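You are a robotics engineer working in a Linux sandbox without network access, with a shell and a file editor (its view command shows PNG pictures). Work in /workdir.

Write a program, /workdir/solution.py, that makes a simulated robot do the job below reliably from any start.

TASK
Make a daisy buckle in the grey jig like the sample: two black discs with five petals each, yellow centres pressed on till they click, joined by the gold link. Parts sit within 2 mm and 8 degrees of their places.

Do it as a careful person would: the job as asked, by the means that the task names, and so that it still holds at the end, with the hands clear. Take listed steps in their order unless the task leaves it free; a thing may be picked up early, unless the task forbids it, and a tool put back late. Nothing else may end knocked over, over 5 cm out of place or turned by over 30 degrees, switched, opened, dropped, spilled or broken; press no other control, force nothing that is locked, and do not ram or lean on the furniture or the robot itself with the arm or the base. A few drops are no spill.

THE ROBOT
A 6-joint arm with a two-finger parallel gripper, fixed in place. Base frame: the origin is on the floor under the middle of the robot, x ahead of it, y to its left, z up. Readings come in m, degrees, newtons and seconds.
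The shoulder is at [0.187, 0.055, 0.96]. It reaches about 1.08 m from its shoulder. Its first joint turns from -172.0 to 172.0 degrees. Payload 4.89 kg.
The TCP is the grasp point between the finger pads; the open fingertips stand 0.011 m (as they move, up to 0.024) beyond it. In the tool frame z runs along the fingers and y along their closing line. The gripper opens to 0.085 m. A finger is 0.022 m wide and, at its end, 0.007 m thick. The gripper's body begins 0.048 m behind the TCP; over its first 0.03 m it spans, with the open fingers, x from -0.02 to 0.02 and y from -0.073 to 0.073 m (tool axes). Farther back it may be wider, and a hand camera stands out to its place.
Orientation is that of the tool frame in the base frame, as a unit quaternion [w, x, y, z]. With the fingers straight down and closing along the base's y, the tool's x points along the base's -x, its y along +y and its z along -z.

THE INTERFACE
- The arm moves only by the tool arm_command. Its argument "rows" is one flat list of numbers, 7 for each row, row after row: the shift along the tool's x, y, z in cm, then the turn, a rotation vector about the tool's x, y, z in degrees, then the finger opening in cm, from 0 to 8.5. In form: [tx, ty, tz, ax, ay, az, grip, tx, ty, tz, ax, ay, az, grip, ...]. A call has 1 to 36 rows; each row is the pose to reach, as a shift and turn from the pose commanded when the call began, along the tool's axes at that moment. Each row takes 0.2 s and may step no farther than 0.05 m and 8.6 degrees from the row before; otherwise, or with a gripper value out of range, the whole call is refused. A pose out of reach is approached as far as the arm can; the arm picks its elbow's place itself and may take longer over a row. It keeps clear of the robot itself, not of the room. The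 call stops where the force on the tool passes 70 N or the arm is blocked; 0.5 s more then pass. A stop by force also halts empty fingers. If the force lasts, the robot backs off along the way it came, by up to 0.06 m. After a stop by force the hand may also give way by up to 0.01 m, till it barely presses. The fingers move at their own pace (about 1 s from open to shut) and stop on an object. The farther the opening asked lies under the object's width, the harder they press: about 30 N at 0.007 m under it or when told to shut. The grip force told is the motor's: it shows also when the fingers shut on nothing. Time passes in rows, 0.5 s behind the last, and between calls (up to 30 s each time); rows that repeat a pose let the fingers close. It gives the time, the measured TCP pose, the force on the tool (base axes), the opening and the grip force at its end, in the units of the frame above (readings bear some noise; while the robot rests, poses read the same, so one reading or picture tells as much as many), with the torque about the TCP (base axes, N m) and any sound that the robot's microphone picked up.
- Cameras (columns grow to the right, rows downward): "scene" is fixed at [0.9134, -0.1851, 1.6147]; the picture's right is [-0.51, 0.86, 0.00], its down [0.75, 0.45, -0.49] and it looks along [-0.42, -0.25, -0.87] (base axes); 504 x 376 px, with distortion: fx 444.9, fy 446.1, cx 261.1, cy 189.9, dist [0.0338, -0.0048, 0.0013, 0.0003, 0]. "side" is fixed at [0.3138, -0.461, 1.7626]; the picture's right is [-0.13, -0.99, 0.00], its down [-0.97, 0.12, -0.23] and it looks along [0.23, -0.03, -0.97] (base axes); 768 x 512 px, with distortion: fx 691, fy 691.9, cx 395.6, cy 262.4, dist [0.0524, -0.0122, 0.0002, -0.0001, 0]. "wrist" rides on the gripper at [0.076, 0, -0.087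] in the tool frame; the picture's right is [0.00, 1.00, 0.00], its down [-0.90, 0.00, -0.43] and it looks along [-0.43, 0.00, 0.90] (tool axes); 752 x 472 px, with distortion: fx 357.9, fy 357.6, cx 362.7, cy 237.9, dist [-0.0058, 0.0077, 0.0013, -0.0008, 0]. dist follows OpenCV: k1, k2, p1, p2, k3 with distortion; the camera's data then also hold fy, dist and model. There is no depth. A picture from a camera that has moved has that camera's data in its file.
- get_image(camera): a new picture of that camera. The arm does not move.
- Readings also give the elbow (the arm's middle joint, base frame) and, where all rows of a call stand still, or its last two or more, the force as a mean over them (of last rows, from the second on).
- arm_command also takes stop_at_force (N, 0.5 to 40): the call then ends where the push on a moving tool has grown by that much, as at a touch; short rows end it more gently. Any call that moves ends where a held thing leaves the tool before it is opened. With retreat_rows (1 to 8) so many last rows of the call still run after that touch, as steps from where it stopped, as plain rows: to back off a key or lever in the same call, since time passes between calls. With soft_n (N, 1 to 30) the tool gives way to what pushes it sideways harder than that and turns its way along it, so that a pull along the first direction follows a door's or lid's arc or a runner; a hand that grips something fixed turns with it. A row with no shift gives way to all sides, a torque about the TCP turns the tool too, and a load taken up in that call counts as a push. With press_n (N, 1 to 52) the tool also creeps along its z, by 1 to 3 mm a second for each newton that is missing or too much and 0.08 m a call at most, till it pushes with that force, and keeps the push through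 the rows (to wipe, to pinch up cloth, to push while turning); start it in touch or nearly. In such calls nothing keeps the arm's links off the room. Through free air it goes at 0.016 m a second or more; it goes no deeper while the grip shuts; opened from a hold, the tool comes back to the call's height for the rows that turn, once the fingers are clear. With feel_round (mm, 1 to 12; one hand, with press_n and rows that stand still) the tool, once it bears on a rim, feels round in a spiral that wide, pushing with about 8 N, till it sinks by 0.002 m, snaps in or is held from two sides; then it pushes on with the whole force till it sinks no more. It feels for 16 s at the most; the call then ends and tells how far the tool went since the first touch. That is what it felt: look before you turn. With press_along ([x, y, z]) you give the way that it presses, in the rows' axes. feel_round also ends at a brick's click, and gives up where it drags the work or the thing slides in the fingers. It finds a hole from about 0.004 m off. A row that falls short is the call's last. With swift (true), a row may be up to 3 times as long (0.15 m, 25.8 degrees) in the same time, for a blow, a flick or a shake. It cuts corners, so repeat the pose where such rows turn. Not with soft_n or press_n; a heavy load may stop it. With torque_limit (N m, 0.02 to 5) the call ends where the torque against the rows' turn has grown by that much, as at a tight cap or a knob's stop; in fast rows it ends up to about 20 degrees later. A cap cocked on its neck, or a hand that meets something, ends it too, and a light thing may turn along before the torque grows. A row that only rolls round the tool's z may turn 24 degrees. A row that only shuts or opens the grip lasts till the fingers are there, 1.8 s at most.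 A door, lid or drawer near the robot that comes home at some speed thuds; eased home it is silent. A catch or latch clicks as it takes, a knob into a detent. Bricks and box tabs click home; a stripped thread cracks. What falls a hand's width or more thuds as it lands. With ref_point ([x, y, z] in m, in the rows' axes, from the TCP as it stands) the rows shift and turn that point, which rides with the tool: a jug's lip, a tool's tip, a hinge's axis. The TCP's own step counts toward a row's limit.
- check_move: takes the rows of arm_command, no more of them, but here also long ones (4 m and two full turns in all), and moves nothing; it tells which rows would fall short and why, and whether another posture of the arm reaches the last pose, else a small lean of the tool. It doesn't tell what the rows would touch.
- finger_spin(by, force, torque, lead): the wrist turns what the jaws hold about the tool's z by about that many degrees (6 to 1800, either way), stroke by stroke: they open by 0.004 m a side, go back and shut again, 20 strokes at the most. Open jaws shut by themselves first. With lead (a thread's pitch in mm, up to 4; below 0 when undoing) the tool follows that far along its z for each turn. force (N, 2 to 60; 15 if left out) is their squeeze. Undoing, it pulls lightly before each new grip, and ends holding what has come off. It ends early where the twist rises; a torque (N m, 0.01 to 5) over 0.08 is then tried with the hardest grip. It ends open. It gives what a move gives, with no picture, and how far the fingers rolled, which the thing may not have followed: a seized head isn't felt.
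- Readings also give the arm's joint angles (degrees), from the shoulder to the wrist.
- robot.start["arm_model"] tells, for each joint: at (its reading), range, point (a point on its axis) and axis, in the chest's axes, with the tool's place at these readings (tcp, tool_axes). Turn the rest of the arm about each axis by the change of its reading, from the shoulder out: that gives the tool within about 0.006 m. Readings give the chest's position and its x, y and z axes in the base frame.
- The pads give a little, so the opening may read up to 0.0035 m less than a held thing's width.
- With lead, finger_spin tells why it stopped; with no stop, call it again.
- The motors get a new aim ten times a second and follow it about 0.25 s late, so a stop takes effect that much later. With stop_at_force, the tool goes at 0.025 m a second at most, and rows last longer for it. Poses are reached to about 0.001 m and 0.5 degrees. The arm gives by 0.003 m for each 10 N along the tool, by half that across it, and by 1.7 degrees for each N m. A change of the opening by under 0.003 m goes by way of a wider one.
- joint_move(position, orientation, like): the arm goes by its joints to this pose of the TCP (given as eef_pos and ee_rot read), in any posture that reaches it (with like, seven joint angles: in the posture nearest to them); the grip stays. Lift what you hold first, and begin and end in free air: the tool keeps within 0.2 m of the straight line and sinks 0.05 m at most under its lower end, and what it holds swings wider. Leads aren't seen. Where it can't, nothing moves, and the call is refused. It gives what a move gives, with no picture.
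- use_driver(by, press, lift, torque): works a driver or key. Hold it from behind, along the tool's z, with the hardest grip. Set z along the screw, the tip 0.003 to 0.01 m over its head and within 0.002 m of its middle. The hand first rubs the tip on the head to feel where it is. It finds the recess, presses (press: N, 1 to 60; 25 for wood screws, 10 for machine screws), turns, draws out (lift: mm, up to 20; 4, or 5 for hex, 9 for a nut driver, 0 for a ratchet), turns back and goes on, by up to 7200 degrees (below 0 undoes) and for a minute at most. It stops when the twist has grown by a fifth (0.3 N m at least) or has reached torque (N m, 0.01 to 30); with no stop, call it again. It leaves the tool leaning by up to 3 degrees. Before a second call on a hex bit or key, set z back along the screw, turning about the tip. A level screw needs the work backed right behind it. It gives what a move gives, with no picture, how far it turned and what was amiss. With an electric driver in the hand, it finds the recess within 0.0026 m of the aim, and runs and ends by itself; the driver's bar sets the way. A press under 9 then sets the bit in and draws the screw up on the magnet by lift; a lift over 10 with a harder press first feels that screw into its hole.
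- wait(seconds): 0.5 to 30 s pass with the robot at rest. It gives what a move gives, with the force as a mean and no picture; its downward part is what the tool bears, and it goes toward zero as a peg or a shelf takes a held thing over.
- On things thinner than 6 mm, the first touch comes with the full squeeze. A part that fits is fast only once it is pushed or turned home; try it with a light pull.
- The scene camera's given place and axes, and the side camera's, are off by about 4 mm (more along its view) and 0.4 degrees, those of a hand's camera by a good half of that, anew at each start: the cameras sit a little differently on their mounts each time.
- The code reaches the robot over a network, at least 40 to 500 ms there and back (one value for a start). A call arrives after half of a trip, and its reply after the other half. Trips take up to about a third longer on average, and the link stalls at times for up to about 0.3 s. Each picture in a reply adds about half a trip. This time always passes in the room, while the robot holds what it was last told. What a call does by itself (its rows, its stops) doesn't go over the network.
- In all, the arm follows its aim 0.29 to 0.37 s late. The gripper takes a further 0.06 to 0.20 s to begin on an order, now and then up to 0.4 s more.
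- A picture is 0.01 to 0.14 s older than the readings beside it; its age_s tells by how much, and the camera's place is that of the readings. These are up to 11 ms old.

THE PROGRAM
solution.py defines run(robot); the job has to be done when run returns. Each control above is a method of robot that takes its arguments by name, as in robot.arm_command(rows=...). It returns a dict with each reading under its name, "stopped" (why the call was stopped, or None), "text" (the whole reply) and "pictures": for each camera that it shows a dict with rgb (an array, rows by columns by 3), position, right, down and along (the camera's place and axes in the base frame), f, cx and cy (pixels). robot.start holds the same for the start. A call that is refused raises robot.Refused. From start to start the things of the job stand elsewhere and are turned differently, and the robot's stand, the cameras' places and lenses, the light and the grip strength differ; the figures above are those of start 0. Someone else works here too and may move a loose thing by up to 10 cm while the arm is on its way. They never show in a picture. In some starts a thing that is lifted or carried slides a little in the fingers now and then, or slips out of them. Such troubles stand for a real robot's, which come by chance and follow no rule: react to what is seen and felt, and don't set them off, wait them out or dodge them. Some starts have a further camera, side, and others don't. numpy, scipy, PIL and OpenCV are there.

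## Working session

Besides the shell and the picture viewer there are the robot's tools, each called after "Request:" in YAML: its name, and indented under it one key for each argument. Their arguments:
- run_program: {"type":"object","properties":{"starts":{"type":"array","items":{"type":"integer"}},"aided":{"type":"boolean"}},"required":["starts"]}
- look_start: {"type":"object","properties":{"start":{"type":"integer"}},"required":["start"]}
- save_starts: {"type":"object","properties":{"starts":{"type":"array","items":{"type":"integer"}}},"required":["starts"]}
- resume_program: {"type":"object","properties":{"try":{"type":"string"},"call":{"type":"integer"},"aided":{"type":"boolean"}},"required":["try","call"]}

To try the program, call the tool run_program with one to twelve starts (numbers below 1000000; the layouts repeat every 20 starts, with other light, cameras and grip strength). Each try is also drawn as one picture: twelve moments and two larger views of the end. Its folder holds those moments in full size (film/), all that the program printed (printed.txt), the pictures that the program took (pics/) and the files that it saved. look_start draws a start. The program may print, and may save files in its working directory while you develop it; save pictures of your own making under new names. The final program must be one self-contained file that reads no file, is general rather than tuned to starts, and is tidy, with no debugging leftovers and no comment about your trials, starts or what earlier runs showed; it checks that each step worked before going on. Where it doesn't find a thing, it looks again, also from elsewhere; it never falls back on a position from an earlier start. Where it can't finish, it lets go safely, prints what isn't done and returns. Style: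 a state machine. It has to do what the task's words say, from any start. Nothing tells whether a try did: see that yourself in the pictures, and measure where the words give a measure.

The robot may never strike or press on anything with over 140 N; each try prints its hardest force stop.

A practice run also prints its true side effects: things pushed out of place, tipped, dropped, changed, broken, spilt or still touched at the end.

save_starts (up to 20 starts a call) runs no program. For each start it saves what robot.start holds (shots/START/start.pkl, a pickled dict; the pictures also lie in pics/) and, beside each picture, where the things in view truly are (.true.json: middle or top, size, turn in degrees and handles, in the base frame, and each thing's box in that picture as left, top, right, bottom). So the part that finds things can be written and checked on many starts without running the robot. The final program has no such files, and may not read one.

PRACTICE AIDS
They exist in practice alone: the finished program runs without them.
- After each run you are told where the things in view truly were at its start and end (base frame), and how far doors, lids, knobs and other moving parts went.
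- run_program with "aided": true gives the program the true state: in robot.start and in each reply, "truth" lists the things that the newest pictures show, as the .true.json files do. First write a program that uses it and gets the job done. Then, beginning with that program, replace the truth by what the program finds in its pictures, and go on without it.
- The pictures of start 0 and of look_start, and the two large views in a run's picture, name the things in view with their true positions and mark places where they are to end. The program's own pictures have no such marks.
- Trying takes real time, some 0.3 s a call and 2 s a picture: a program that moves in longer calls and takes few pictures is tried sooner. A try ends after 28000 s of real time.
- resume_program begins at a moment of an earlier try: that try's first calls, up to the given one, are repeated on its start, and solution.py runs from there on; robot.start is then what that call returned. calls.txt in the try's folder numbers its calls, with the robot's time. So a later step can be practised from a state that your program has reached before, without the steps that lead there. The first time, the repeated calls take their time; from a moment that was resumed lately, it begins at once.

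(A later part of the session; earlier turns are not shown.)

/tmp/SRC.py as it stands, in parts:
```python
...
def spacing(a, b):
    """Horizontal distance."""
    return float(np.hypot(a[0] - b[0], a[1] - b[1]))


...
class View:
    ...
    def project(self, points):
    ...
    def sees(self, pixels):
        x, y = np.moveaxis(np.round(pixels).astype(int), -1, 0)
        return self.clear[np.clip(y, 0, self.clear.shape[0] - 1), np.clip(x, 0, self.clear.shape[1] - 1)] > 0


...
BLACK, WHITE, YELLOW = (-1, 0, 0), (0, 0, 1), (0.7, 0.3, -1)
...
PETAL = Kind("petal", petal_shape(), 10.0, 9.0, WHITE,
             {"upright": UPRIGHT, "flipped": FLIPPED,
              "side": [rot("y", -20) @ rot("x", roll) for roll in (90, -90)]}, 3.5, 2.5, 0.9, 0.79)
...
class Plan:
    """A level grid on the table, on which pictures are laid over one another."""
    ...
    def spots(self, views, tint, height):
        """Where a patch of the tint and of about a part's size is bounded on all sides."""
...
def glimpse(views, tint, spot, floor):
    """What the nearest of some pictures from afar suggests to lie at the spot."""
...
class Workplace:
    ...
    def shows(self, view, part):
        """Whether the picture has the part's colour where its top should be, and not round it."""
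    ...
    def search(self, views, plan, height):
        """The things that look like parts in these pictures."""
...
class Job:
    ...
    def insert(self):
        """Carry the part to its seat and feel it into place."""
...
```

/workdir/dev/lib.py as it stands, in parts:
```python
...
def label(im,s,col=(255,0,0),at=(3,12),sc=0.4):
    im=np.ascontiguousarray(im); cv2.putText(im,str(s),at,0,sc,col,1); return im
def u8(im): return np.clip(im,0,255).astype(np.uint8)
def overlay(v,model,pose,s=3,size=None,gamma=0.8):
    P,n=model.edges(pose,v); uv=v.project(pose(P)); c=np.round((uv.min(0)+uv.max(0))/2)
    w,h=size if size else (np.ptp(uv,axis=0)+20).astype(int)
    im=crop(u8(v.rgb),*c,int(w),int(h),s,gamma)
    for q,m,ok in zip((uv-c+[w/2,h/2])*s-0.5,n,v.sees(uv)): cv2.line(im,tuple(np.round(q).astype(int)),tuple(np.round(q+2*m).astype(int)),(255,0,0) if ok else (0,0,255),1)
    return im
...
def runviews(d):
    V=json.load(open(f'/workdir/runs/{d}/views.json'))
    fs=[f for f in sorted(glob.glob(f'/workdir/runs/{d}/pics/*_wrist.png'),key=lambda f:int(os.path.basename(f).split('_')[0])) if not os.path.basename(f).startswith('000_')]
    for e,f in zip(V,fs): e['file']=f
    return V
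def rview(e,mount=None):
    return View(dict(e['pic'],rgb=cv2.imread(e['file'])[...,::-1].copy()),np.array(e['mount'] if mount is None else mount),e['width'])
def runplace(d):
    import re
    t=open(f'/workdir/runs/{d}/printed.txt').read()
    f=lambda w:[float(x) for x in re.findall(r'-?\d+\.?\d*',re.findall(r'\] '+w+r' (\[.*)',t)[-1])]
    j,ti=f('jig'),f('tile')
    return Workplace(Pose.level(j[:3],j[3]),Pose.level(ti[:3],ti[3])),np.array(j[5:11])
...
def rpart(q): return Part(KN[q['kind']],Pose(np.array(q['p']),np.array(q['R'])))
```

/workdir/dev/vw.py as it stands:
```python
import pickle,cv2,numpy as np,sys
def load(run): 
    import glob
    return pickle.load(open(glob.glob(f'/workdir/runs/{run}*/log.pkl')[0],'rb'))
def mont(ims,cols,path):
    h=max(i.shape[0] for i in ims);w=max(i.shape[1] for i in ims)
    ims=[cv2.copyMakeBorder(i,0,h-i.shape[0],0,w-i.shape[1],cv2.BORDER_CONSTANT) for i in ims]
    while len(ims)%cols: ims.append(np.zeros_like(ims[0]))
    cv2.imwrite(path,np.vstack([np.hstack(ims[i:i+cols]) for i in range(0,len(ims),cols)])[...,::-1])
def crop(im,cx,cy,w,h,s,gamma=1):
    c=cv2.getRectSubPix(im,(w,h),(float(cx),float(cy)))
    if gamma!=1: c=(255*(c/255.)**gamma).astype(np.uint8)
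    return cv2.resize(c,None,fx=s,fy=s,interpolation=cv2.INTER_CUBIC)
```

```bash
cd /workdir; cp solution.py sol_019.py; python3 dev/brief.py 019 | cut -c1-230
```

```text
== 019_start122 26
18: d upri 0.95 (-22,-146)y-74 | seat l0 c0 w58 pre 0.82/0.48 g57.5 !! the disc sits askew in the fingers SURVEY
49: p upri 0.62 (-127,323)y-65 | down l-24 c3 w12 pre 0.39/0.92 g11.9
55: p upri 0.96 (-46,244)y2 | seat l0 c0 w12 pre 0.66/0.61 g12.1 hand -0.9,-0.2,-6 s0.60 feel 2.7 2.7 2.6 2.9 2.7 2.7 2.4 2.6 2.7 2.8 2.6 2.8 2.8 !! the petal does not go into its place
58: p upri 0.97 (6,390)y-115 | seat l-7 c1 w12 pre 0.73/0.30 g11.8 hand 0.1,-0.2,0 s0.92 feel 2.0 2.0 2.0 2.5 2.7 2.6 2.6 1.8 2.5 2.7 2.5 1.9 2.8 !! the petal does not go into its place
61: p upri 0.96 (9,392)y91 | seat l0 c0 w12 pre 0.67/0.51 g12.0 hand -0.2,0.8,2 s0.46 feel 3.8 3.7 3.7 3.6 3.8 3.5 3.9 3.6 3.9 3.7 3.8 3.7 3.8 !! the petal does not go into its place
68: p upri 0.75 (-121,114)y-76 | down l-12 c2 w12 pre 0.49/0.86 g12.2
74: p upri 0.96 (-54,135)y-172 | seat l0 c0 w12 pre 0.64/0.21 g12.1 hand -0.3,-0.2,-2 s0.93 feel 1.8 2.1 1.7 2.0 -0.5
82: p upri 0.93 (-46,196)y13 NOSHOW SURVEY
92: p upri 0.93 (-46,195)y13 NOSHOW
93: p side 0.48 (102,-201)y-53 NOSHOW SURVEY
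103: p upri 0.93 (-46,196)y13 | seat l0 c0 w12 pre 0.59/0.17 g12.1 hand -0.1,0.6,7 s0.35 feel 3.4 3.7 3.7 3.4 3.7 3.7 3.6 3.6 3.5 3.7 3.6 3.4 3.6 !! the petal does not go into its place
114: c upri 0.99 (55,218)y-14 | seat l0 c0 w13 pre 0.82/0.81 g12.9 hand -1.1,-0.4,0 s0.86 feel 1.5 press -0.20 ['snap'] press -0.20 ['snap']
120: l upri 0.75 (-118,61)y123 | seat l0 c0 w13 pre 0.75/0.31 g12.8 hand -0.5,-0.1,-0 s0.77 feel 0.4 [END setbacks 5 transfers 22 pictures 125 sounds ['snap']]
== 019_start123 25
14: d upri 0.95 (-4,-160)y-74 | seat l0 c0 w58 pre 0.82/0.57 g57.6 hand -0.4,-0.1,-2 s0.79 feel 2.7 2.8 2.7 2.8 2.8 2.8 -0.1
26: p flip 0.95 (-70,99)y-14 | roll l-9 c1 w18 pre 0.70/0.08 g18.4
28: p side 0.82 (-120,-27)y121 >0.82 y121 m+1+0 | roll l0 c0 w18 pre 0.77/0.63 g18.4
32: p upri 0.95 (-123,-10)y137 | seat l0 c0 w12 pre 0.70/0.71 g12.1 hand -0.9,0.0,-0 s0.95 feel -0.1 [stray petal upright 0.42 [38.56 33.75  5.  ] yaw 100 mark -0]
36: p side 0.42 (37,39)y-90 NOSHOW
37: p upri 0.97 (-164,94)y-20 | seat l0 c0 w12 pre 0.76/0.27 g11.9 hand 0.5,-0.1,-1 s0.93 feel 2.4 2.9 -0.1 [stray petal upright 0.36 [39.26 33.83  5.  ] yaw 100 mark -1]
41: p side 0.43 (37,39)y-90 NOSHOW
50: p upri 0.96 (66,235)y-84 | down l0 c3 w18 pre 0.68/0.89 g18.4
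52: p upri 0.96 (8,392)y179 | seat l0 c0 w12 pre 0.82/0.42 g11.8 hand -0.7,-0.4,0 s0.97 feel -0.2 [stray petal upright 0.45 [38.57 33.69  5.  ] yaw 100 mark -1]
56: p side 0.44 (36,36)y90
61: p upri 0.94 (-46,196)y14 | seat l0 c0 w12 pre 0.68/0.05 g12.2 hand 0.4,-0.3,-2 s0.94 feel -0.2 [stray petal upright 0.45 [38.55 33.76  5.  ] yaw 100 mark -1]
65: p side 0.46 (37,44)y90 NOSHOW
78: c upri 0.93 (-27,121)y-75 | seat l0 c0 w13 pre 0.82/0.37 g12.8 hand -0.9,-0.1,0 s0.89 feel 1.5 [stray petal upright 0.45 [38.2 35.4  5. ] yaw 100 mark -0.9]
82: p side 0.41 (37,34)y90 press -0.10 ['snap'] [stray petal upright 0.38 [38.16 29.5   5.  ] yaw 100 mark -1]
84: p side 0.41 (37,37)y-90 NOSHOW press -0.20 ['snap']
86: l upri 0.77 (-81,61)y126 | seat l0 c0 w13 pre 0.81/0.24 g12.9 hand -0.1,0.2,-0 s0.79 feel 0.2 [END setbacks 0 transfers 18 pictures 91 sounds ['snap']]
== 019_start128 23
30: p upri 0.96 (-32,398)y-49 | seat l0 c0 w12 pre 0.15/1.16 !! the petal has gone from its place SURVEY
41: p flip 0.95 (-153,284)y150 | down l0 c0 w12 pre 0.85/0.16 g12.3
43: p flip 0.97 (8,392)y-60 | roll l-9 c1 w18 pre 0.83/0.68 g18.3
45: p side 0.89 (10,406)y-179 >0.89 y-179 m+1+0 | roll l0 c0 w18 pre 0.81/0.12 g18.5
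85: c flip 0.83 (-1,100)y-45 | down l0 c0 w13 pre 0.62/0.56 g12.4
87: c flip 0.68 (8,392)y-168 | roll l-9 c1 w13 pre 0.82/0.21 g12.7
89: c side 0.82 (9,421)y-179 >0.82 y-179 m+0+0+0+0 | roll l0 c2 w13 pre 0.77/0.82 g12.4
95: c upri 0.96 (9,419)y-31 | seat l0 c0 w13 pre 0.84/0.20 g12.0 hand -0.3,0.3,0 s0.91 feel 2.4 press -0.20 ['snap'] press -0.30 ['snap']
101: l upri 0.78 (-113,-3)y-12 | seat l0 c0 w13 pre 0.77/0.30 g13.3 hand -0.2,-0.1,0 s0.84 feel 0.0 [END setbacks 1 transfers 22 pictures 106 sounds ['snap']]
== 019_start129 21
13: d upri 0.95 (-5,-153)y-58 | down l-24 c2 w58 pre 0.84/0.23 g57.9
31: p upri 0.54 (-63,325)y27 | down l0 c5 w12 pre 0.57/0.67 g13.2
61: p upri 0.95 (6,244)y4 | seat l-7 c1 w12 pre 0.62/0.23 g11.9 hand 0.3,0.3,-0 s0.94 feel 2.2 2.1 2.1 1.9 2.6 2.4 1.9 2.7 1.9 2.8 2.5 2.6 -0.1
65: c upri 0.99 (92,14)y-30 | down l-12 c3 w13 pre 0.92/0.39 g12.9
67: c upri 0.96 (-72,393)y-136 | seat l0 c0 w13 pre 0.87/0.35 g12.9 hand 0.3,0.7,0 s0.83 feel 1.7 [stray petal upright 0.51 [-11.41   5.84  16.  ] yaw 100 mark]
71: p side 0.50 (4,9)y-174 NOSHOW press -0.30 ['snap'] [stray petal upright 0.51 [-12.56  -6.24  16.  ] yaw -120 mar]
73: p side 0.56 (-2,-8)y0 NOSHOW
79: l upri 0.71 (-87,-11)y144 | seat l0 c0 w13 pre 0.89/0.56 g12.7 hand 0.1,0.3,0 s0.78 feel 0.2 [END setbacks 0 transfers 18 pictures 84 sounds ['snap']]
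== 019_start131 26
26: p upri 0.94 (56,247)y-91 | down l0 c3 w18 pre 0.84/0.74 g18.4
32: p upri 0.97 (-158,243)y-46 | seat l0 c0 w12 pre 0.66/0.07 g11.8 hand 0.2,0.0,0 s0.96 feel -0.5 [stray petal upright 0.43 [38.2  32.46  5.  ] yaw 100 mark -0]
36: p side 0.42 (37,45)y91 NOSHOW
41: p upri 0.96 (-93,215)y-56 | seat l0 c0 w12 pre 0.53/0.38 g12.1 hand -0.2,0.1,-1 s0.93 feel -0.1 [stray petal upright 0.41 [38.24 32.38  5.  ] yaw 100 mark -1]
45: p side 0.43 (37,45)y91 NOSHOW
46: p upri 0.95 (-36,192)y12 | seat l0 c0 w12 pre 0.62/0.24 g12.0 hand -0.4,0.1,-1 s0.94 feel 1.9 1.6 1.6 1.9 -0.4
50: p upri 0.81 (-121,139)y14 | seat l0 c5 w12 pre 0.69/1.33 g12.0 hand -2.2,-0.2,6 s0.89 feel !! the petal has slid in the fingers
53: p upri 0.93 (-135,-56)y36 | seat l0 c1 w12 pre 0.66/0.29 g12.0 hand -0.2,0.5,1 s0.93 feel -0.0 [stray petal upright 0.45 [38.14 33.13  5.  ] yaw 100 mark -1]
57: p side 0.46 (36,34)y91 | down l0 c2 w10 pre 0.46/0.78 g0.0 !! the fingers did not get hold of the petal SURVEY
68: p upri 0.96 (-35,240)y1 | seat l7 c1 w12 pre 0.68/0.18 g11.8 hand -0.2,0.7,-11 s0.94 feel 2.9 2.6 2.8 2.7 2.4 2.6 1.7 2.8 2.7 2.7 2.4 2.6 2.2 !! the petal does not go into its place
71: p upri 0.97 (8,391)y-131 | seat l-7 c1 w12 pre 0.72/0.12 g12.0 hand -0.4,0.5,0 s0.92 feel 1.6 -0.3 [stray petal upright 0.42 [38.23 32.45  5.  ] yaw 100 mark -0]
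75: p side 0.44 (36,47)y91 NOSHOW
88: c side 0.80 (49,108)y5 >0.80 y5 m+0+0+1+0 | down l0 c2 w12 pre 0.75/0.10 g12.3
94: c side 0.78 (8,392)y-31 >0.78 y-31 m+0+0+1+0 | roll l0 c2 w13 pre 0.70/0.51 g13.1
100: c upri 0.91 (7,386)y-56 | seat l0 c0 w13 pre 0.85/0.50 g12.8 hand -0.4,-0.1,0 s0.93 feel 1.6 [stray petal upright 0.43 [38.23 32.39  5.  ] yaw 100 mark -0]
104: p side 0.43 (37,41)y-91 NOSHOW press -0.40 ['snap'] press -0.30 ['snap']
107: l upri 0.75 (-120,34)y-23 | seat l0 c0 w13 pre 0.82/0.29 g12.7 hand -0.3,0.1,1 s0.75 feel 0.4 [END setbacks 3 transfers 21 pictures 112 sounds ['snap']]
== 019_start133 19
18: d upri 0.96 (0,-165)y-70 | seat l0 c1 w58 pre 0.84/0.32 g57.2 hand -0.2,-0.1,-2 s0.77 feel 3.3 3.3 3.3 2.9 0.0
26: p flip 0.96 (-150,304)y-107 | roll l-9 c1 w18 pre 0.69/0.34 g18.5
28: p side 0.85 (-87,405)y151 >0.85 y151 m+1+0 | roll l0 c0 w18 pre 0.81/0.04 g16.3 !! a move was the held thing left the tool; the comm SURVEY
45: p side 0.87 (17,333)y-171 >0.71 y-173 m+0+1 | down l0 c2 w18 pre 0.72/1.09 g14.7
49: p side 0.86 (-9,392)y-150 >0.86 y-150 m+1+0 | roll l0 c0 w18 pre 0.75/0.47 g18.5
69: p upri 0.95 (-98,244)y-6 | seat l0 c0 w12 pre 0.50/0.30 g12.4 hand -0.3,0.2,-2 s0.88 feel !! a pose is out of reach
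72: p upri 0.95 (-25,390)y49 | seat l7 c1 w12 pre 0.69/0.59 g12.1 hand -3.1,0.0,-4 s0.80 feel !! the petal has slid in the fingers
87: p side 0.86 (-134,430)y-28 >0.86 y-28 m+0+1 | roll l0 c0 w18 pre 0.73/0.20 g18.6 !! the petal is not between the fingers SURVEY SURVEY SURVEY SURVEY SURVEY SURVEY SURVEY SURVEY [Not done: 1 x petal, 2 x centre, 1 x link] [END 
== 019_start134 20
30: p upri 0.94 (-143,103)y177 | down l0 c2 w18 pre 0.24/0.25 g0.0 !! the fingers did not get hold of the petal SURVEY
45: p upri 0.69 (-23,113)y54 | down l0 c5 w12 pre 0.56/2.19 g12.7
51: p side 0.87 (-138,130)y98 >0.86 y98 m+0+1 | roll l0 c0 w18 pre 0.73/0.17 g18.3
83: c upri 0.99 (31,147)y89 | seat l0 c0 w13 pre 0.73/0.68 g12.6 hand -0.1,0.4,0 s0.87 feel 1.6 press 0.00 ['snap'] press -0.40 ['snap']
89: l upri 0.79 (-150,3)y105 | seat l0 c0 w13 pre 0.80/0.32 g13.1 hand 1.0,0.3,-0 s0.71 feel 2.1 2.0 2.1 2.1 1.9 2.0 7.6 7.4 8.3 8.9 8.9 9.3 8.9 !! the link does not go into its place
92: l upri 0.77 (-137,40)y151 | seat l7 c3 w13 pre 0.81/0.32 g12.8 hand -0.4,-0.1,0 s0.71 feel 0.3 [END setbacks 2 transfers 19 pictures 97 sounds ['snap']]
== 019_start138 26
30: p side 0.81 (-155,290)y-30 >0.81 y-30 m+1+0 | down l-12 c2 w10 pre 0.65/0.59 g9.9
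34: p side 0.87 (-57,391)y60 >0.87 y60 m+1+0 | roll l0 c0 w18 pre 0.65/0.70 g18.3 !! it found no way there; nothing moved
38: p side 0.82 (-57,393)y-30 >0.82 y-31 m+1+0 | roll l0 c0 w18 pre 0.78/0.22 g18.4 !! it found no way there; nothing moved SURVEY
59: p side 0.83 (36,253)y94 >0.74 y95 m+0+1 | down l0 c2 w18 pre 0.84/0.83 g18.2
63: p side 0.84 (-120,-89)y91 >0.84 y91 m+1+0 | roll l0 c0 w18 pre 0.71/0.24 g18.6
67: p upri 0.95 (-107,-90)y138 | seat l0 c0 w12 pre 0.62/0.45 g11.9 hand -0.4,0.3,0 s0.92 feel 2.1 1.9 2.5 2.5 2.6 -0.1
83: p upri 0.91 (-101,138)y21 | seat l0 c0 w12 pre 0.47/0.16 g12.2 hand -0.2,0.0,1 s0.92 feel 1.6 1.4 2.2 1.9 -0.2
87: p flip 0.59 (-62,290)y-132 | down l0 c0 w12 pre 0.42/0.66 g13.5
89: p flip 0.47 (-104,-72)y-77 | roll l-9 c1 w18 pre 0.51/0.96 g20.2
91: p side 0.79 (-98,-89)y145 >0.79 y145 m+1+0 | roll l0 c0 w18 pre 0.68/0.82 g12.9 !! the fingers did not get hold of the petal SURVEY
104: p side 0.85 (-101,-87)y146 >0.85 y145 m+1+0 | roll l0 c1 w18 pre 0.67/0.60 g13.0 !! the fingers did not get hold of the petal SURVEY
117: p side 0.85 (-99,-89)y-33 >0.83 y-34 m+0+1 | roll l0 c1 w18 pre 0.71/0.16 g18.5
129: c upri 0.98 (76,174)y-150 | seat l0 c4 w13 pre 0.89/0.52 g12.7 hand -0.6,-0.3,0 s0.83 feel 1.7 press 0.20 ['snap'] press -0.40 ['snap']
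135: l upri 0.72 (-95,13)y-122 | seat l0 c0 w13 pre 0.74/0.38 g12.8 hand -0.7,-0.1,0 s0.80 feel 0.4 [END setbacks 4 transfers 25 pictures 140 sounds ['snap']]
```

```bash
cd /workdir; cat > /tmp/a.py <<'EOF'
import sys; sys.path.insert(0,'/workdir/dev')
from lib import *
V=runviews('019_start133'); W,m=runplace('019_start133'); p=np.array([765,-496,755.])
ims=[]
for n in list(range(90,97))+list(range(99,106))+list(range(108,115))+list(range(117,124)):
    v=rview(V[n]); uv=v.project(p)
    if not v.sees(uv[None])[0] : continue
    q=glimpse([v],WHITE,p,750)
    ims.append(label(crop(u8(v.rgb),*np.round(uv),50,50,3,1),f'{n} {q.score:.2f} {int(W.shows(v,q))}'))
ims+= [0*ims[0]]*(-len(ims)%7)
cv2.imwrite('v/a.png',np.vstack([np.hstack(ims[i:i+7]) for i in range(0,len(ims),7)])[...,::-1])
for a in (90,99,108,117):
    vs=[rview(e) for e in V[a:a+7]]
    P=Plan(W.jig.p+(-15,65,0),(205,470),1.5); S=P.spots(vs,WHITE,8); print(len(S),[ (s-p).round().tolist() for s in S if spacing(s,p)<20])
EOF
python3 /tmp/a.py; grep -n -A14 '^\[18\] inspect' runs/019_start122/printed.txt | cut -c1-170
```

```text
33 []
40 []
33 []
40 []
15:[18] inspect True disc upright 0.95 [ -21.94 -146.07    4.  ] yaw -74 mark 0.0
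16-[18] plan seat lean 0 cost 0.03 w 57.99 67.99 yaw 61.69 to [ 584.81 -467.    781.8 ] 45.90
17-[19] pre seen 1.00 d 0.48 shows True disc upright 0.82 [ -21.7  -145.65    4.  ] yaw -75 mark 0.0
18-[19] grip 57.50 want 57.99 err [-0.3  -0.84  0.9 ] [-0.3  0.1  1.8]
19-Setback: the disc sits askew in the fingers
20-[19] STATE recover
21-[19] STATE survey
22-[26] loose [('c', 0.85, 40, 145), ('c', 0.84, 54, 218), ('p', 0.8, -67, 358), ('p', 0.75, 74, 317), ('p', 0.73, -162, 209), ('d', 0.73, -21, -145), ('p', 0.72, -162, 9
23-[26] travel at 95
24-  seats d:0.89/0.5/1
25-[28] travel at 95
26-[29] inspect True disc upright 0.95 [ -20.76 -144.96    4.  ] yaw -73 mark 0.0
27-[29] plan seat lean 0 cost 0.79 w 57.92 67.92 yaw 84.59 to [ 584.81 -467.    781.81] 67.90
28-[30] pre seen 1.00 d 0.54 shows True disc upright 0.87 [ -20.89 -144.43    4.  ] yaw -74 mark 0.0
29-[30] grip 57.50 want 57.92 err [ 0.52 -0.35 -0.01] [ 0.4 -0.4  0.2]
```

View /workdir/v/a.png

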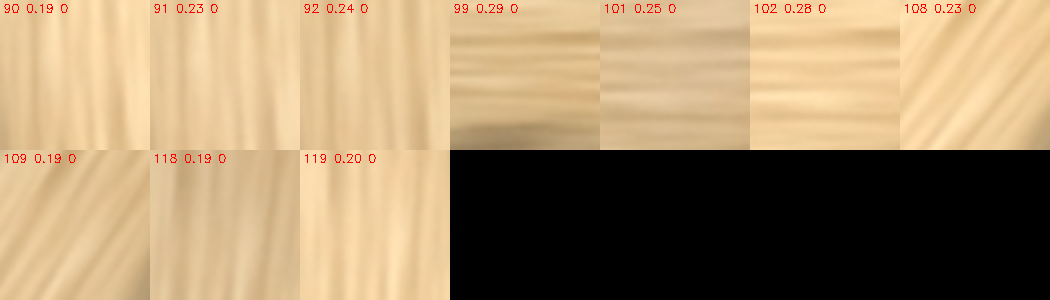

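```bash
cd /workdir; tail -4 runs/019_start133/calls.txt | cut -c1-250; grep -n -i "thud" runs/019_start133/calls.txt | cut -c1-200; grep -A6 '^\[89\] plan' runs/019_start133/printed.txt | cut -c1-200; cat > /tmp/a.py <<'EOF'
import sys; sys.path.insert(0,'/workdir/dev')
from lib import *
V=runviews('019_start133')
ims=[label(u8(rview(V[n]).rgb)[150:472,130:600],f'{n} w{V[n]["width"]:.1f}') for n in (89,90,97,161)]
cv2.imwrite('v/a.png',np.vstack([np.hstack(ims[:2]),np.hstack(ims[2:])])[...,::-1])
EOF
python3 /tmp/a.py
```

```text
690 1040.0 s get_image
691 1042.0 s joint_move
692 1043.4 s joint_move
693 1045.5 s arm_command
[89] plan roll lean 0 cost 0.00 w 17.86 27.86 yaw -117.61 to [653.77 -14.6  771.36] -120.00
[90] pre seen 1.00 d 0.20 shows True petal side 0.73 [-133.75  430.05    5.04] yaw -27 mark 1.0
[90] grip 18.60 want 17.86 err [0.12 0.31 0.4 ] [-0.6 -0.2 -1.1]
[90] STATE set_down
[90] travel at 95
Setback: the petal is not between the fingers
[90] STATE recover
```

View /workdir/v/a.png

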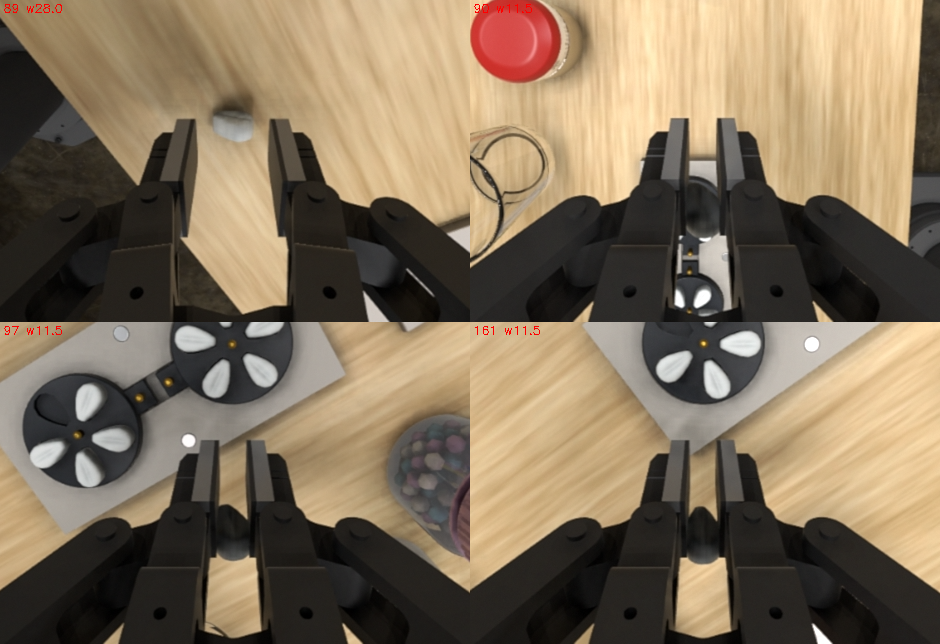

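```bash
cd /workdir; cat > /tmp/a.py <<'EOF'
import sys; sys.path.insert(0,'/workdir/dev')
from lib import *
rows=[]
for run,ns in (('138',[87,89,91,92,93,94]),('138',[104,105,106,107,117,119]),('133',[28,29,31,45,47,48])):
    V=runviews('019_start'+run); ims=[]
    for n in ns:
        e=V[n-1]; v=rview(e); q=next(rpart(V[k]['parts'][-1]) for k in range(n-1,n+3) if 'parts' in V[k])
        ims.append(label(overlay(v,PETAL.shape,q.pose,3,(60,60),1),f'{run} {n}'))
    rows.append(np.hstack(ims))
ims=[]
for run,n in (('128',30),('128',31),('134',30),('134',31),('122',57),('122',63)):
    V=runviews('019_start'+run); e=V[n-1]; v=rview(e); q=rpart(e['parts'][-1])
    ims.append(label(overlay(v,PETAL.shape,q.pose,2,(90,90),1),f'{run} {n}'))
rows.append(np.hstack(ims))
cv2.imwrite('v/a.png',np.vstack(rows)[...,::-1])
EOF
python3 /tmp/a.py
```

```text
(no output)
```

View /workdir/v/a.png

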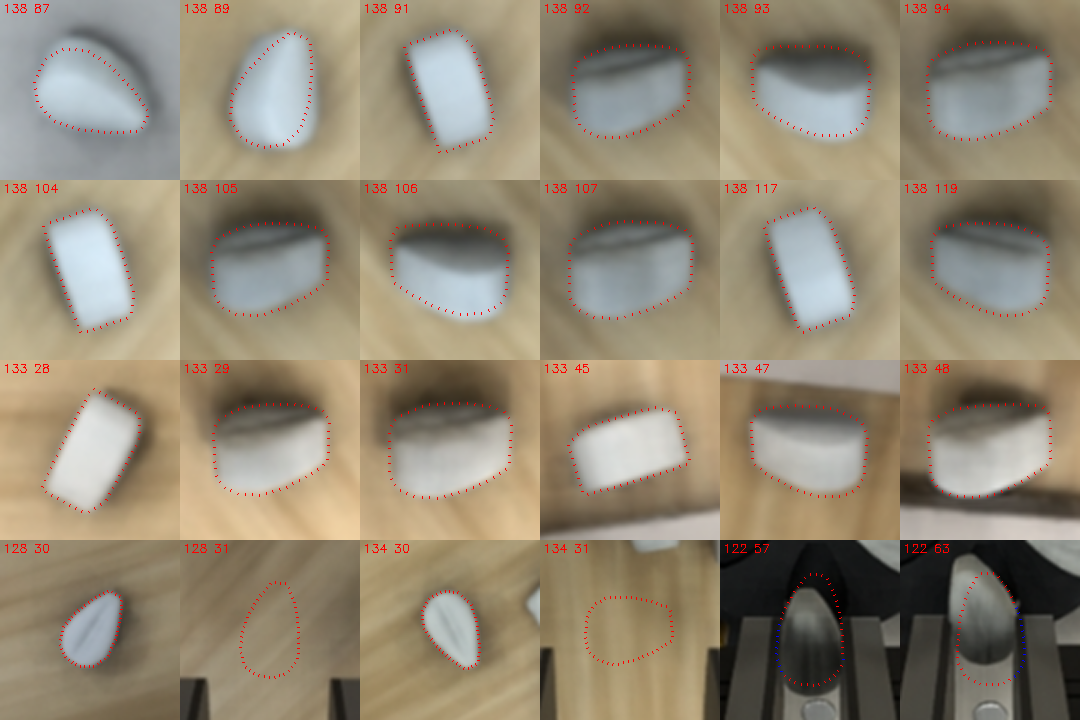

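```bash
cd /workdir; python3 - <<'EOF'
import pickle,numpy as np
s=pickle.load(open('shots/0/start.pkl','rb')); print(s['arm_model']['range'], s['arm_model']['at'])
EOF
cat > dev/t_feel.py <<'EOF'
import sys,re,glob,numpy as np
np.set_printoptions(precision=2,suppress=True,linewidth=170)
num=lambda s:[float(x) for x in re.findall(r'-?\d+\.?\d*',s)]
PRE=[];H=[]
for run in sorted(glob.glob(f'/workdir/runs/{sys.argv[1]}*')):
    cur=None
    for l in open(run+'/printed.txt'):
        b=l.split('] ',1)[-1].strip(); w=b.split()
        if b.startswith('pre '): PRE.append((w[7],w[8],float(w[9]),w[6]=='True',float(w[4]),run[-3:]+l.split()[0]))
        if b.startswith('plan'): v=num(b); plan=dict(lean=v[0],gy=v[4],ry=v[8])
        if b.startswith('hand'):
            v=num(b); cur=dict(run=run[-3:],n=l.split()[0],kind=re.search(r'w [\d.]+ (\w+)',b).group(1),dx=v[1],dy=v[2],yaw=v[4],s=v[6],py=float(w[w.index('mark')-1]),F=[],**plan); H.append(cur)
        if b.startswith('feel'): cur['F'].append(num(b[b.index('from'):])[:6])
for k in ('disc','petal','centre','link'):
    P=[p for p in PRE if p[0]==k]
    print(k,'pre lowest',[(p[2],p[3],p[5]) for p in sorted(P,key=lambda p:p[2])[:5]],'noshow',[(p[2],p[5]) for p in P if not p[3]],'maxd',max(p[4] for p in P))
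    h=[x for x in H if x['kind']==k and x['F']]; ok=[x for x in h if x['F'][-1][5]<(3.9 if k=='centre' else 0.9)]
    print('  n',len(h),'ok',len(ok),'tries',np.bincount([len(x['F']) for x in ok])[1:],'lowest ok score',sorted(x['s'] for x in ok)[:5],'failed',[(x['s'],x['yaw']) for x in h if x not in ok])
    if k=='petal':
        for x in ok:
            if len(x['F'])>2:
                e=np.array(x['F'][-1][3:5]); a=np.radians(x['py']); R=np.array([[np.cos(a),-np.sin(a)],[np.sin(a),np.cos(a)]])
                print('   ',x['run'],x['n'],len(x['F']),'first',np.array(x['F'][0][:2]),'ok at',e,'base',R@e,'lean',x['lean'],'seatyaw',x['py'],'ry',round(x['ry']),'gy',round(x['gy']),'hand',x['dx'],x['dy'],x['yaw'])
EOF
python3 dev/t_feel.py 019
```

```text
[[-170.0, 170.0], [-95.0, 112.0], [0.0, 0.0], [2.0, 164.0], [-66.0, 273.0], [-170.0, 170.0], [-175.0, 175.0]] [-66.6, -8.97, 0.0, 115.69, 106.72, 90.0, -66.62]
disc pre lowest [(0.75, True, '129[16]'), (0.79, True, '122[15]'), (0.8, True, '129[20]'), (0.8, True, '138[19]'), (0.81, True, '123[19]')] noshow [] maxd 0.95
  n 11 ok 11 tries [6 0 1 2 1 0 1] lowest ok score [0.54, 0.71, 0.72, 0.73, 0.77] failed []
petal pre lowest [(0.15, False, '128[31]'), (0.24, False, '134[31]'), (0.39, True, '122[50]'), (0.42, False, '138[88]'), (0.46, True, '131[58]')] noshow [(0.66, '122[56]'), (0.64, '122[75]'), (0.63, '122[79]'), (0.59, '122[104]'), (0.77, '123[58]'), (0.68, '123[62]'), (0.59, '123[67]'), (0.81, '123[71]'), (0.15, '128[31]'), (0.65, '128[58]'), (0.63, '128[62]'), (0.58, '128[66]'), (0.67, '128[74]'), (0.76, '128[78]'), (0.57, '129[32]'), (0.69, '129[46]'), (0.73, '129[50]'), (0.81, '129[58]'), (0.62, '129[62]'), (0.53, '131[42]'), (0.62, '131[47]'), (0.64, '131[77]'), (0.5, '133[62]'), (0.63, '133[66]'), (0.5, '133[70]'),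 (0.48, '133[80]'), (0.55, '133[84]'), (0.24, '134[31]'), (0.59, '134[60]'), (0.61, '134[64]'), (0.48, '134[72]'), (0.49, '138[72]'), (0.51, '138[76]'), (0.46, '138[80]'), (0.47, '138[84]'), (0.42, '138[88]')] maxd 2.19
  n 35 ok 33 tries [18  7  4  1  2  0  0  0  0  0  0  0  1] lowest ok score [0.77, 0.88, 0.89, 0.89, 0.9] failed [(0.6, -6.2), (0.94, -11.2)]
    122 [76] 5 first [-1.32  0.09] ok at [-0.22 -0.32] base [-0.32  0.23] lean 0.0 seatyaw -91.0 ry -90 gy -172 hand -0.34 -0.21 -1.5
    123 [39] 3 first [-0.49 -0.18] ok at [-0.94 -0.11] base [-0.62  0.72] lean 0.0 seatyaw -56.0 ry -55 gy -20 hand 0.47 -0.13 -1.4
    123 [44] 3 first [0.7  0.24] ok at [-0.56 -0.08] base [-0.29 -0.49] lean 0.0 seatyaw 51.0 ry 53 gy -63 hand 0.04 -0.08 -2.1
    129 [55] 3 first [0.1  0.21] ok at [-0.98  0.27] base [-0.84  0.57] lean -7.0 seatyaw -19.0 ry -18 gy -110 hand -0.07 0.43 -0.3
    129 [63] 13 first [0.17 0.29] ok at [-0.19 -1.25] base [-1.25  0.19] lean -7.0 seatyaw -90.0 ry -90 gy 4 hand 0.29 0.34 -0.0
    131 [48] 5 first [0.34 0.11] ok at [-0.18 -0.67] base [-0.67  0.17] lean 0.0 seatyaw -89.0 ry -88 gy 12 hand -0.44 0.13 -0.8
    134 [43] 3 first [-1.16 -0.24] ok at [-0.33  0.23] base [-0.39  0.11] lean 0.0 seatyaw 19.0 ry 18 gy 140 hand -0.86 0.12 -0.1
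    134 [65] 4 first [-0.91 -0.57] ok at [-0.4   1.14] base [-0.7  -0.98] lean 0.0 seatyaw 125.0 ry 126 gy 121 hand 0.0 0.29 -1.2
centre pre lowest [(0.62, True, '128[86]'), (0.7, True, '131[99]'), (0.73, True, '134[84]'), (0.75, True, '131[93]'), (0.77, True, '122[111]')] noshow [] maxd 0.82
  n 0 ok 0 tries [] lowest ok score [] failed []
link pre lowest [(0.74, True, '138[136]'), (0.75, True, '122[121]'), (0.77, True, '128[102]'), (0.8, True, '134[90]'), (0.81, True, '123[87]')] noshow [] maxd 0.56
  n 3 ok 2 tries [2] lowest ok score [0.77, 0.79] failed [(0.71, -0.3)]
```

```bash
cd /workdir; sed -i "s/re.search(r'w \[/re.search(r' w [/" dev/t_feel.py; sed -i "s/    if k=='petal':/    if 0:/" dev/t_feel.py; sed -i "s/,'noshow',\[(p\[2\],p\[5\]) for p in P if not p\[3\]\]//" dev/t_feel.py; cat >> dev/t_feel.py <<'EOF'
from scipy.optimize import minimize
rot=lambda a:np.array([[np.cos(np.radians(a)),-np.sin(np.radians(a))],[np.sin(np.radians(a)),np.cos(np.radians(a))]])
for k in ('petal','disc'):
    h=[x for x in H if x['kind']==k and x['F'] and x['F'][-1][5]<0.9]
    G=np.array([(a,b) for a in np.arange(-2.4,2.5,0.2) for b in np.arange(-2.4,2.5,0.2)])
    def nll(t):
        base,goal,tool,sig,clear=t[:2],t[2:4],t[4:6],abs(t[6])+0.05,t[7:9]
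        tot=0
        for x in h:
            mu=rot(-x['py'])@base+goal+rot(x['ry']-x['py'])@tool
            w=np.exp(-((G-mu)**2).sum(1)/2/sig**2); w/=w.sum()
            for i,f in enumerate(x['F']):
                d=np.linalg.norm((np.array(f[:2])*0.5+np.array(f[3:5])*0.5-G)/clear,axis=1); p=0.01+0.98/(1+np.exp(np.clip((d-1)/0.15,-30,30)))
                w=w*(p if i==len(x['F'])-1 else 1-p)
            tot-=np.log(w.sum()+1e-12)
        return tot+(t[:6]**2).sum()/2/0.7**2
    r=minimize(nll,[0,0,0,0,0,0,0.5,0.8,0.8],method='Powell'); print(k,len(h),'base',r.x[:2],'goal',r.x[2:4],'tool(fwd,left)',r.x[4:6],'sig',r.x[6],'clear',r.x[7:],round(r.fun,1),'vs',round(nll(np.r_[np.zeros(6),r.x[6:]]),1))
EOF
python3 dev/t_feel.py 019
```

```text
disc pre lowest [(0.75, True, '129[16]'), (0.79, True, '122[15]'), (0.8, True, '129[20]'), (0.8, True, '138[19]'), (0.81, True, '123[19]')] maxd 0.95
  n 16 ok 16 tries [11  0  1  2  1  0  1] lowest ok score [0.54, 0.71, 0.72, 0.72, 0.73] failed []
petal pre lowest [(0.15, False, '128[31]'), (0.24, False, '134[31]'), (0.39, True, '122[50]'), (0.42, False, '138[88]'), (0.46, True, '131[58]')] maxd 2.19
  n 84 ok 79 tries [50 12  7  5  3  1  0  0  0  0  0  0  1] lowest ok score [0.77, 0.85, 0.87, 0.87, 0.88] failed [(0.6, -6.2), (0.92, 0.2), (0.46, 2.5), (0.35, 6.7), (0.94, -11.2)]
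centre pre lowest [(0.62, True, '128[86]'), (0.7, True, '131[99]'), (0.73, True, '134[84]'), (0.75, True, '131[93]'), (0.77, True, '122[111]')] maxd 0.82
  n 14 ok 14 tries [14] lowest ok score [0.8, 0.82, 0.83, 0.83, 0.83] failed []
link pre lowest [(0.74, True, '138[136]'), (0.75, True, '122[121]'), (0.77, True, '128[102]'), (0.8, True, '134[90]'), (0.81, True, '123[87]')] maxd 0.56
  n 8 ok 7 tries [7] lowest ok score [0.71, 0.75, 0.77, 0.78, 0.79] failed [(0.71, -0.3)]
petal 79 base [-0.39  0.04] goal [ 0.01 -0.05] tool(fwd,left) [-0.03  0.17] sig -0.2079665521181004 clear [0.77 0.77] 70.7 vs 89.4
disc 16 base [-0.43  0.25] goal [-0.19  0.23] tool(fwd,left) [-0.17  0.11] sig 0.18148130405949078 clear [ 0.76 -1.56] 12.5 vs 18.5
```

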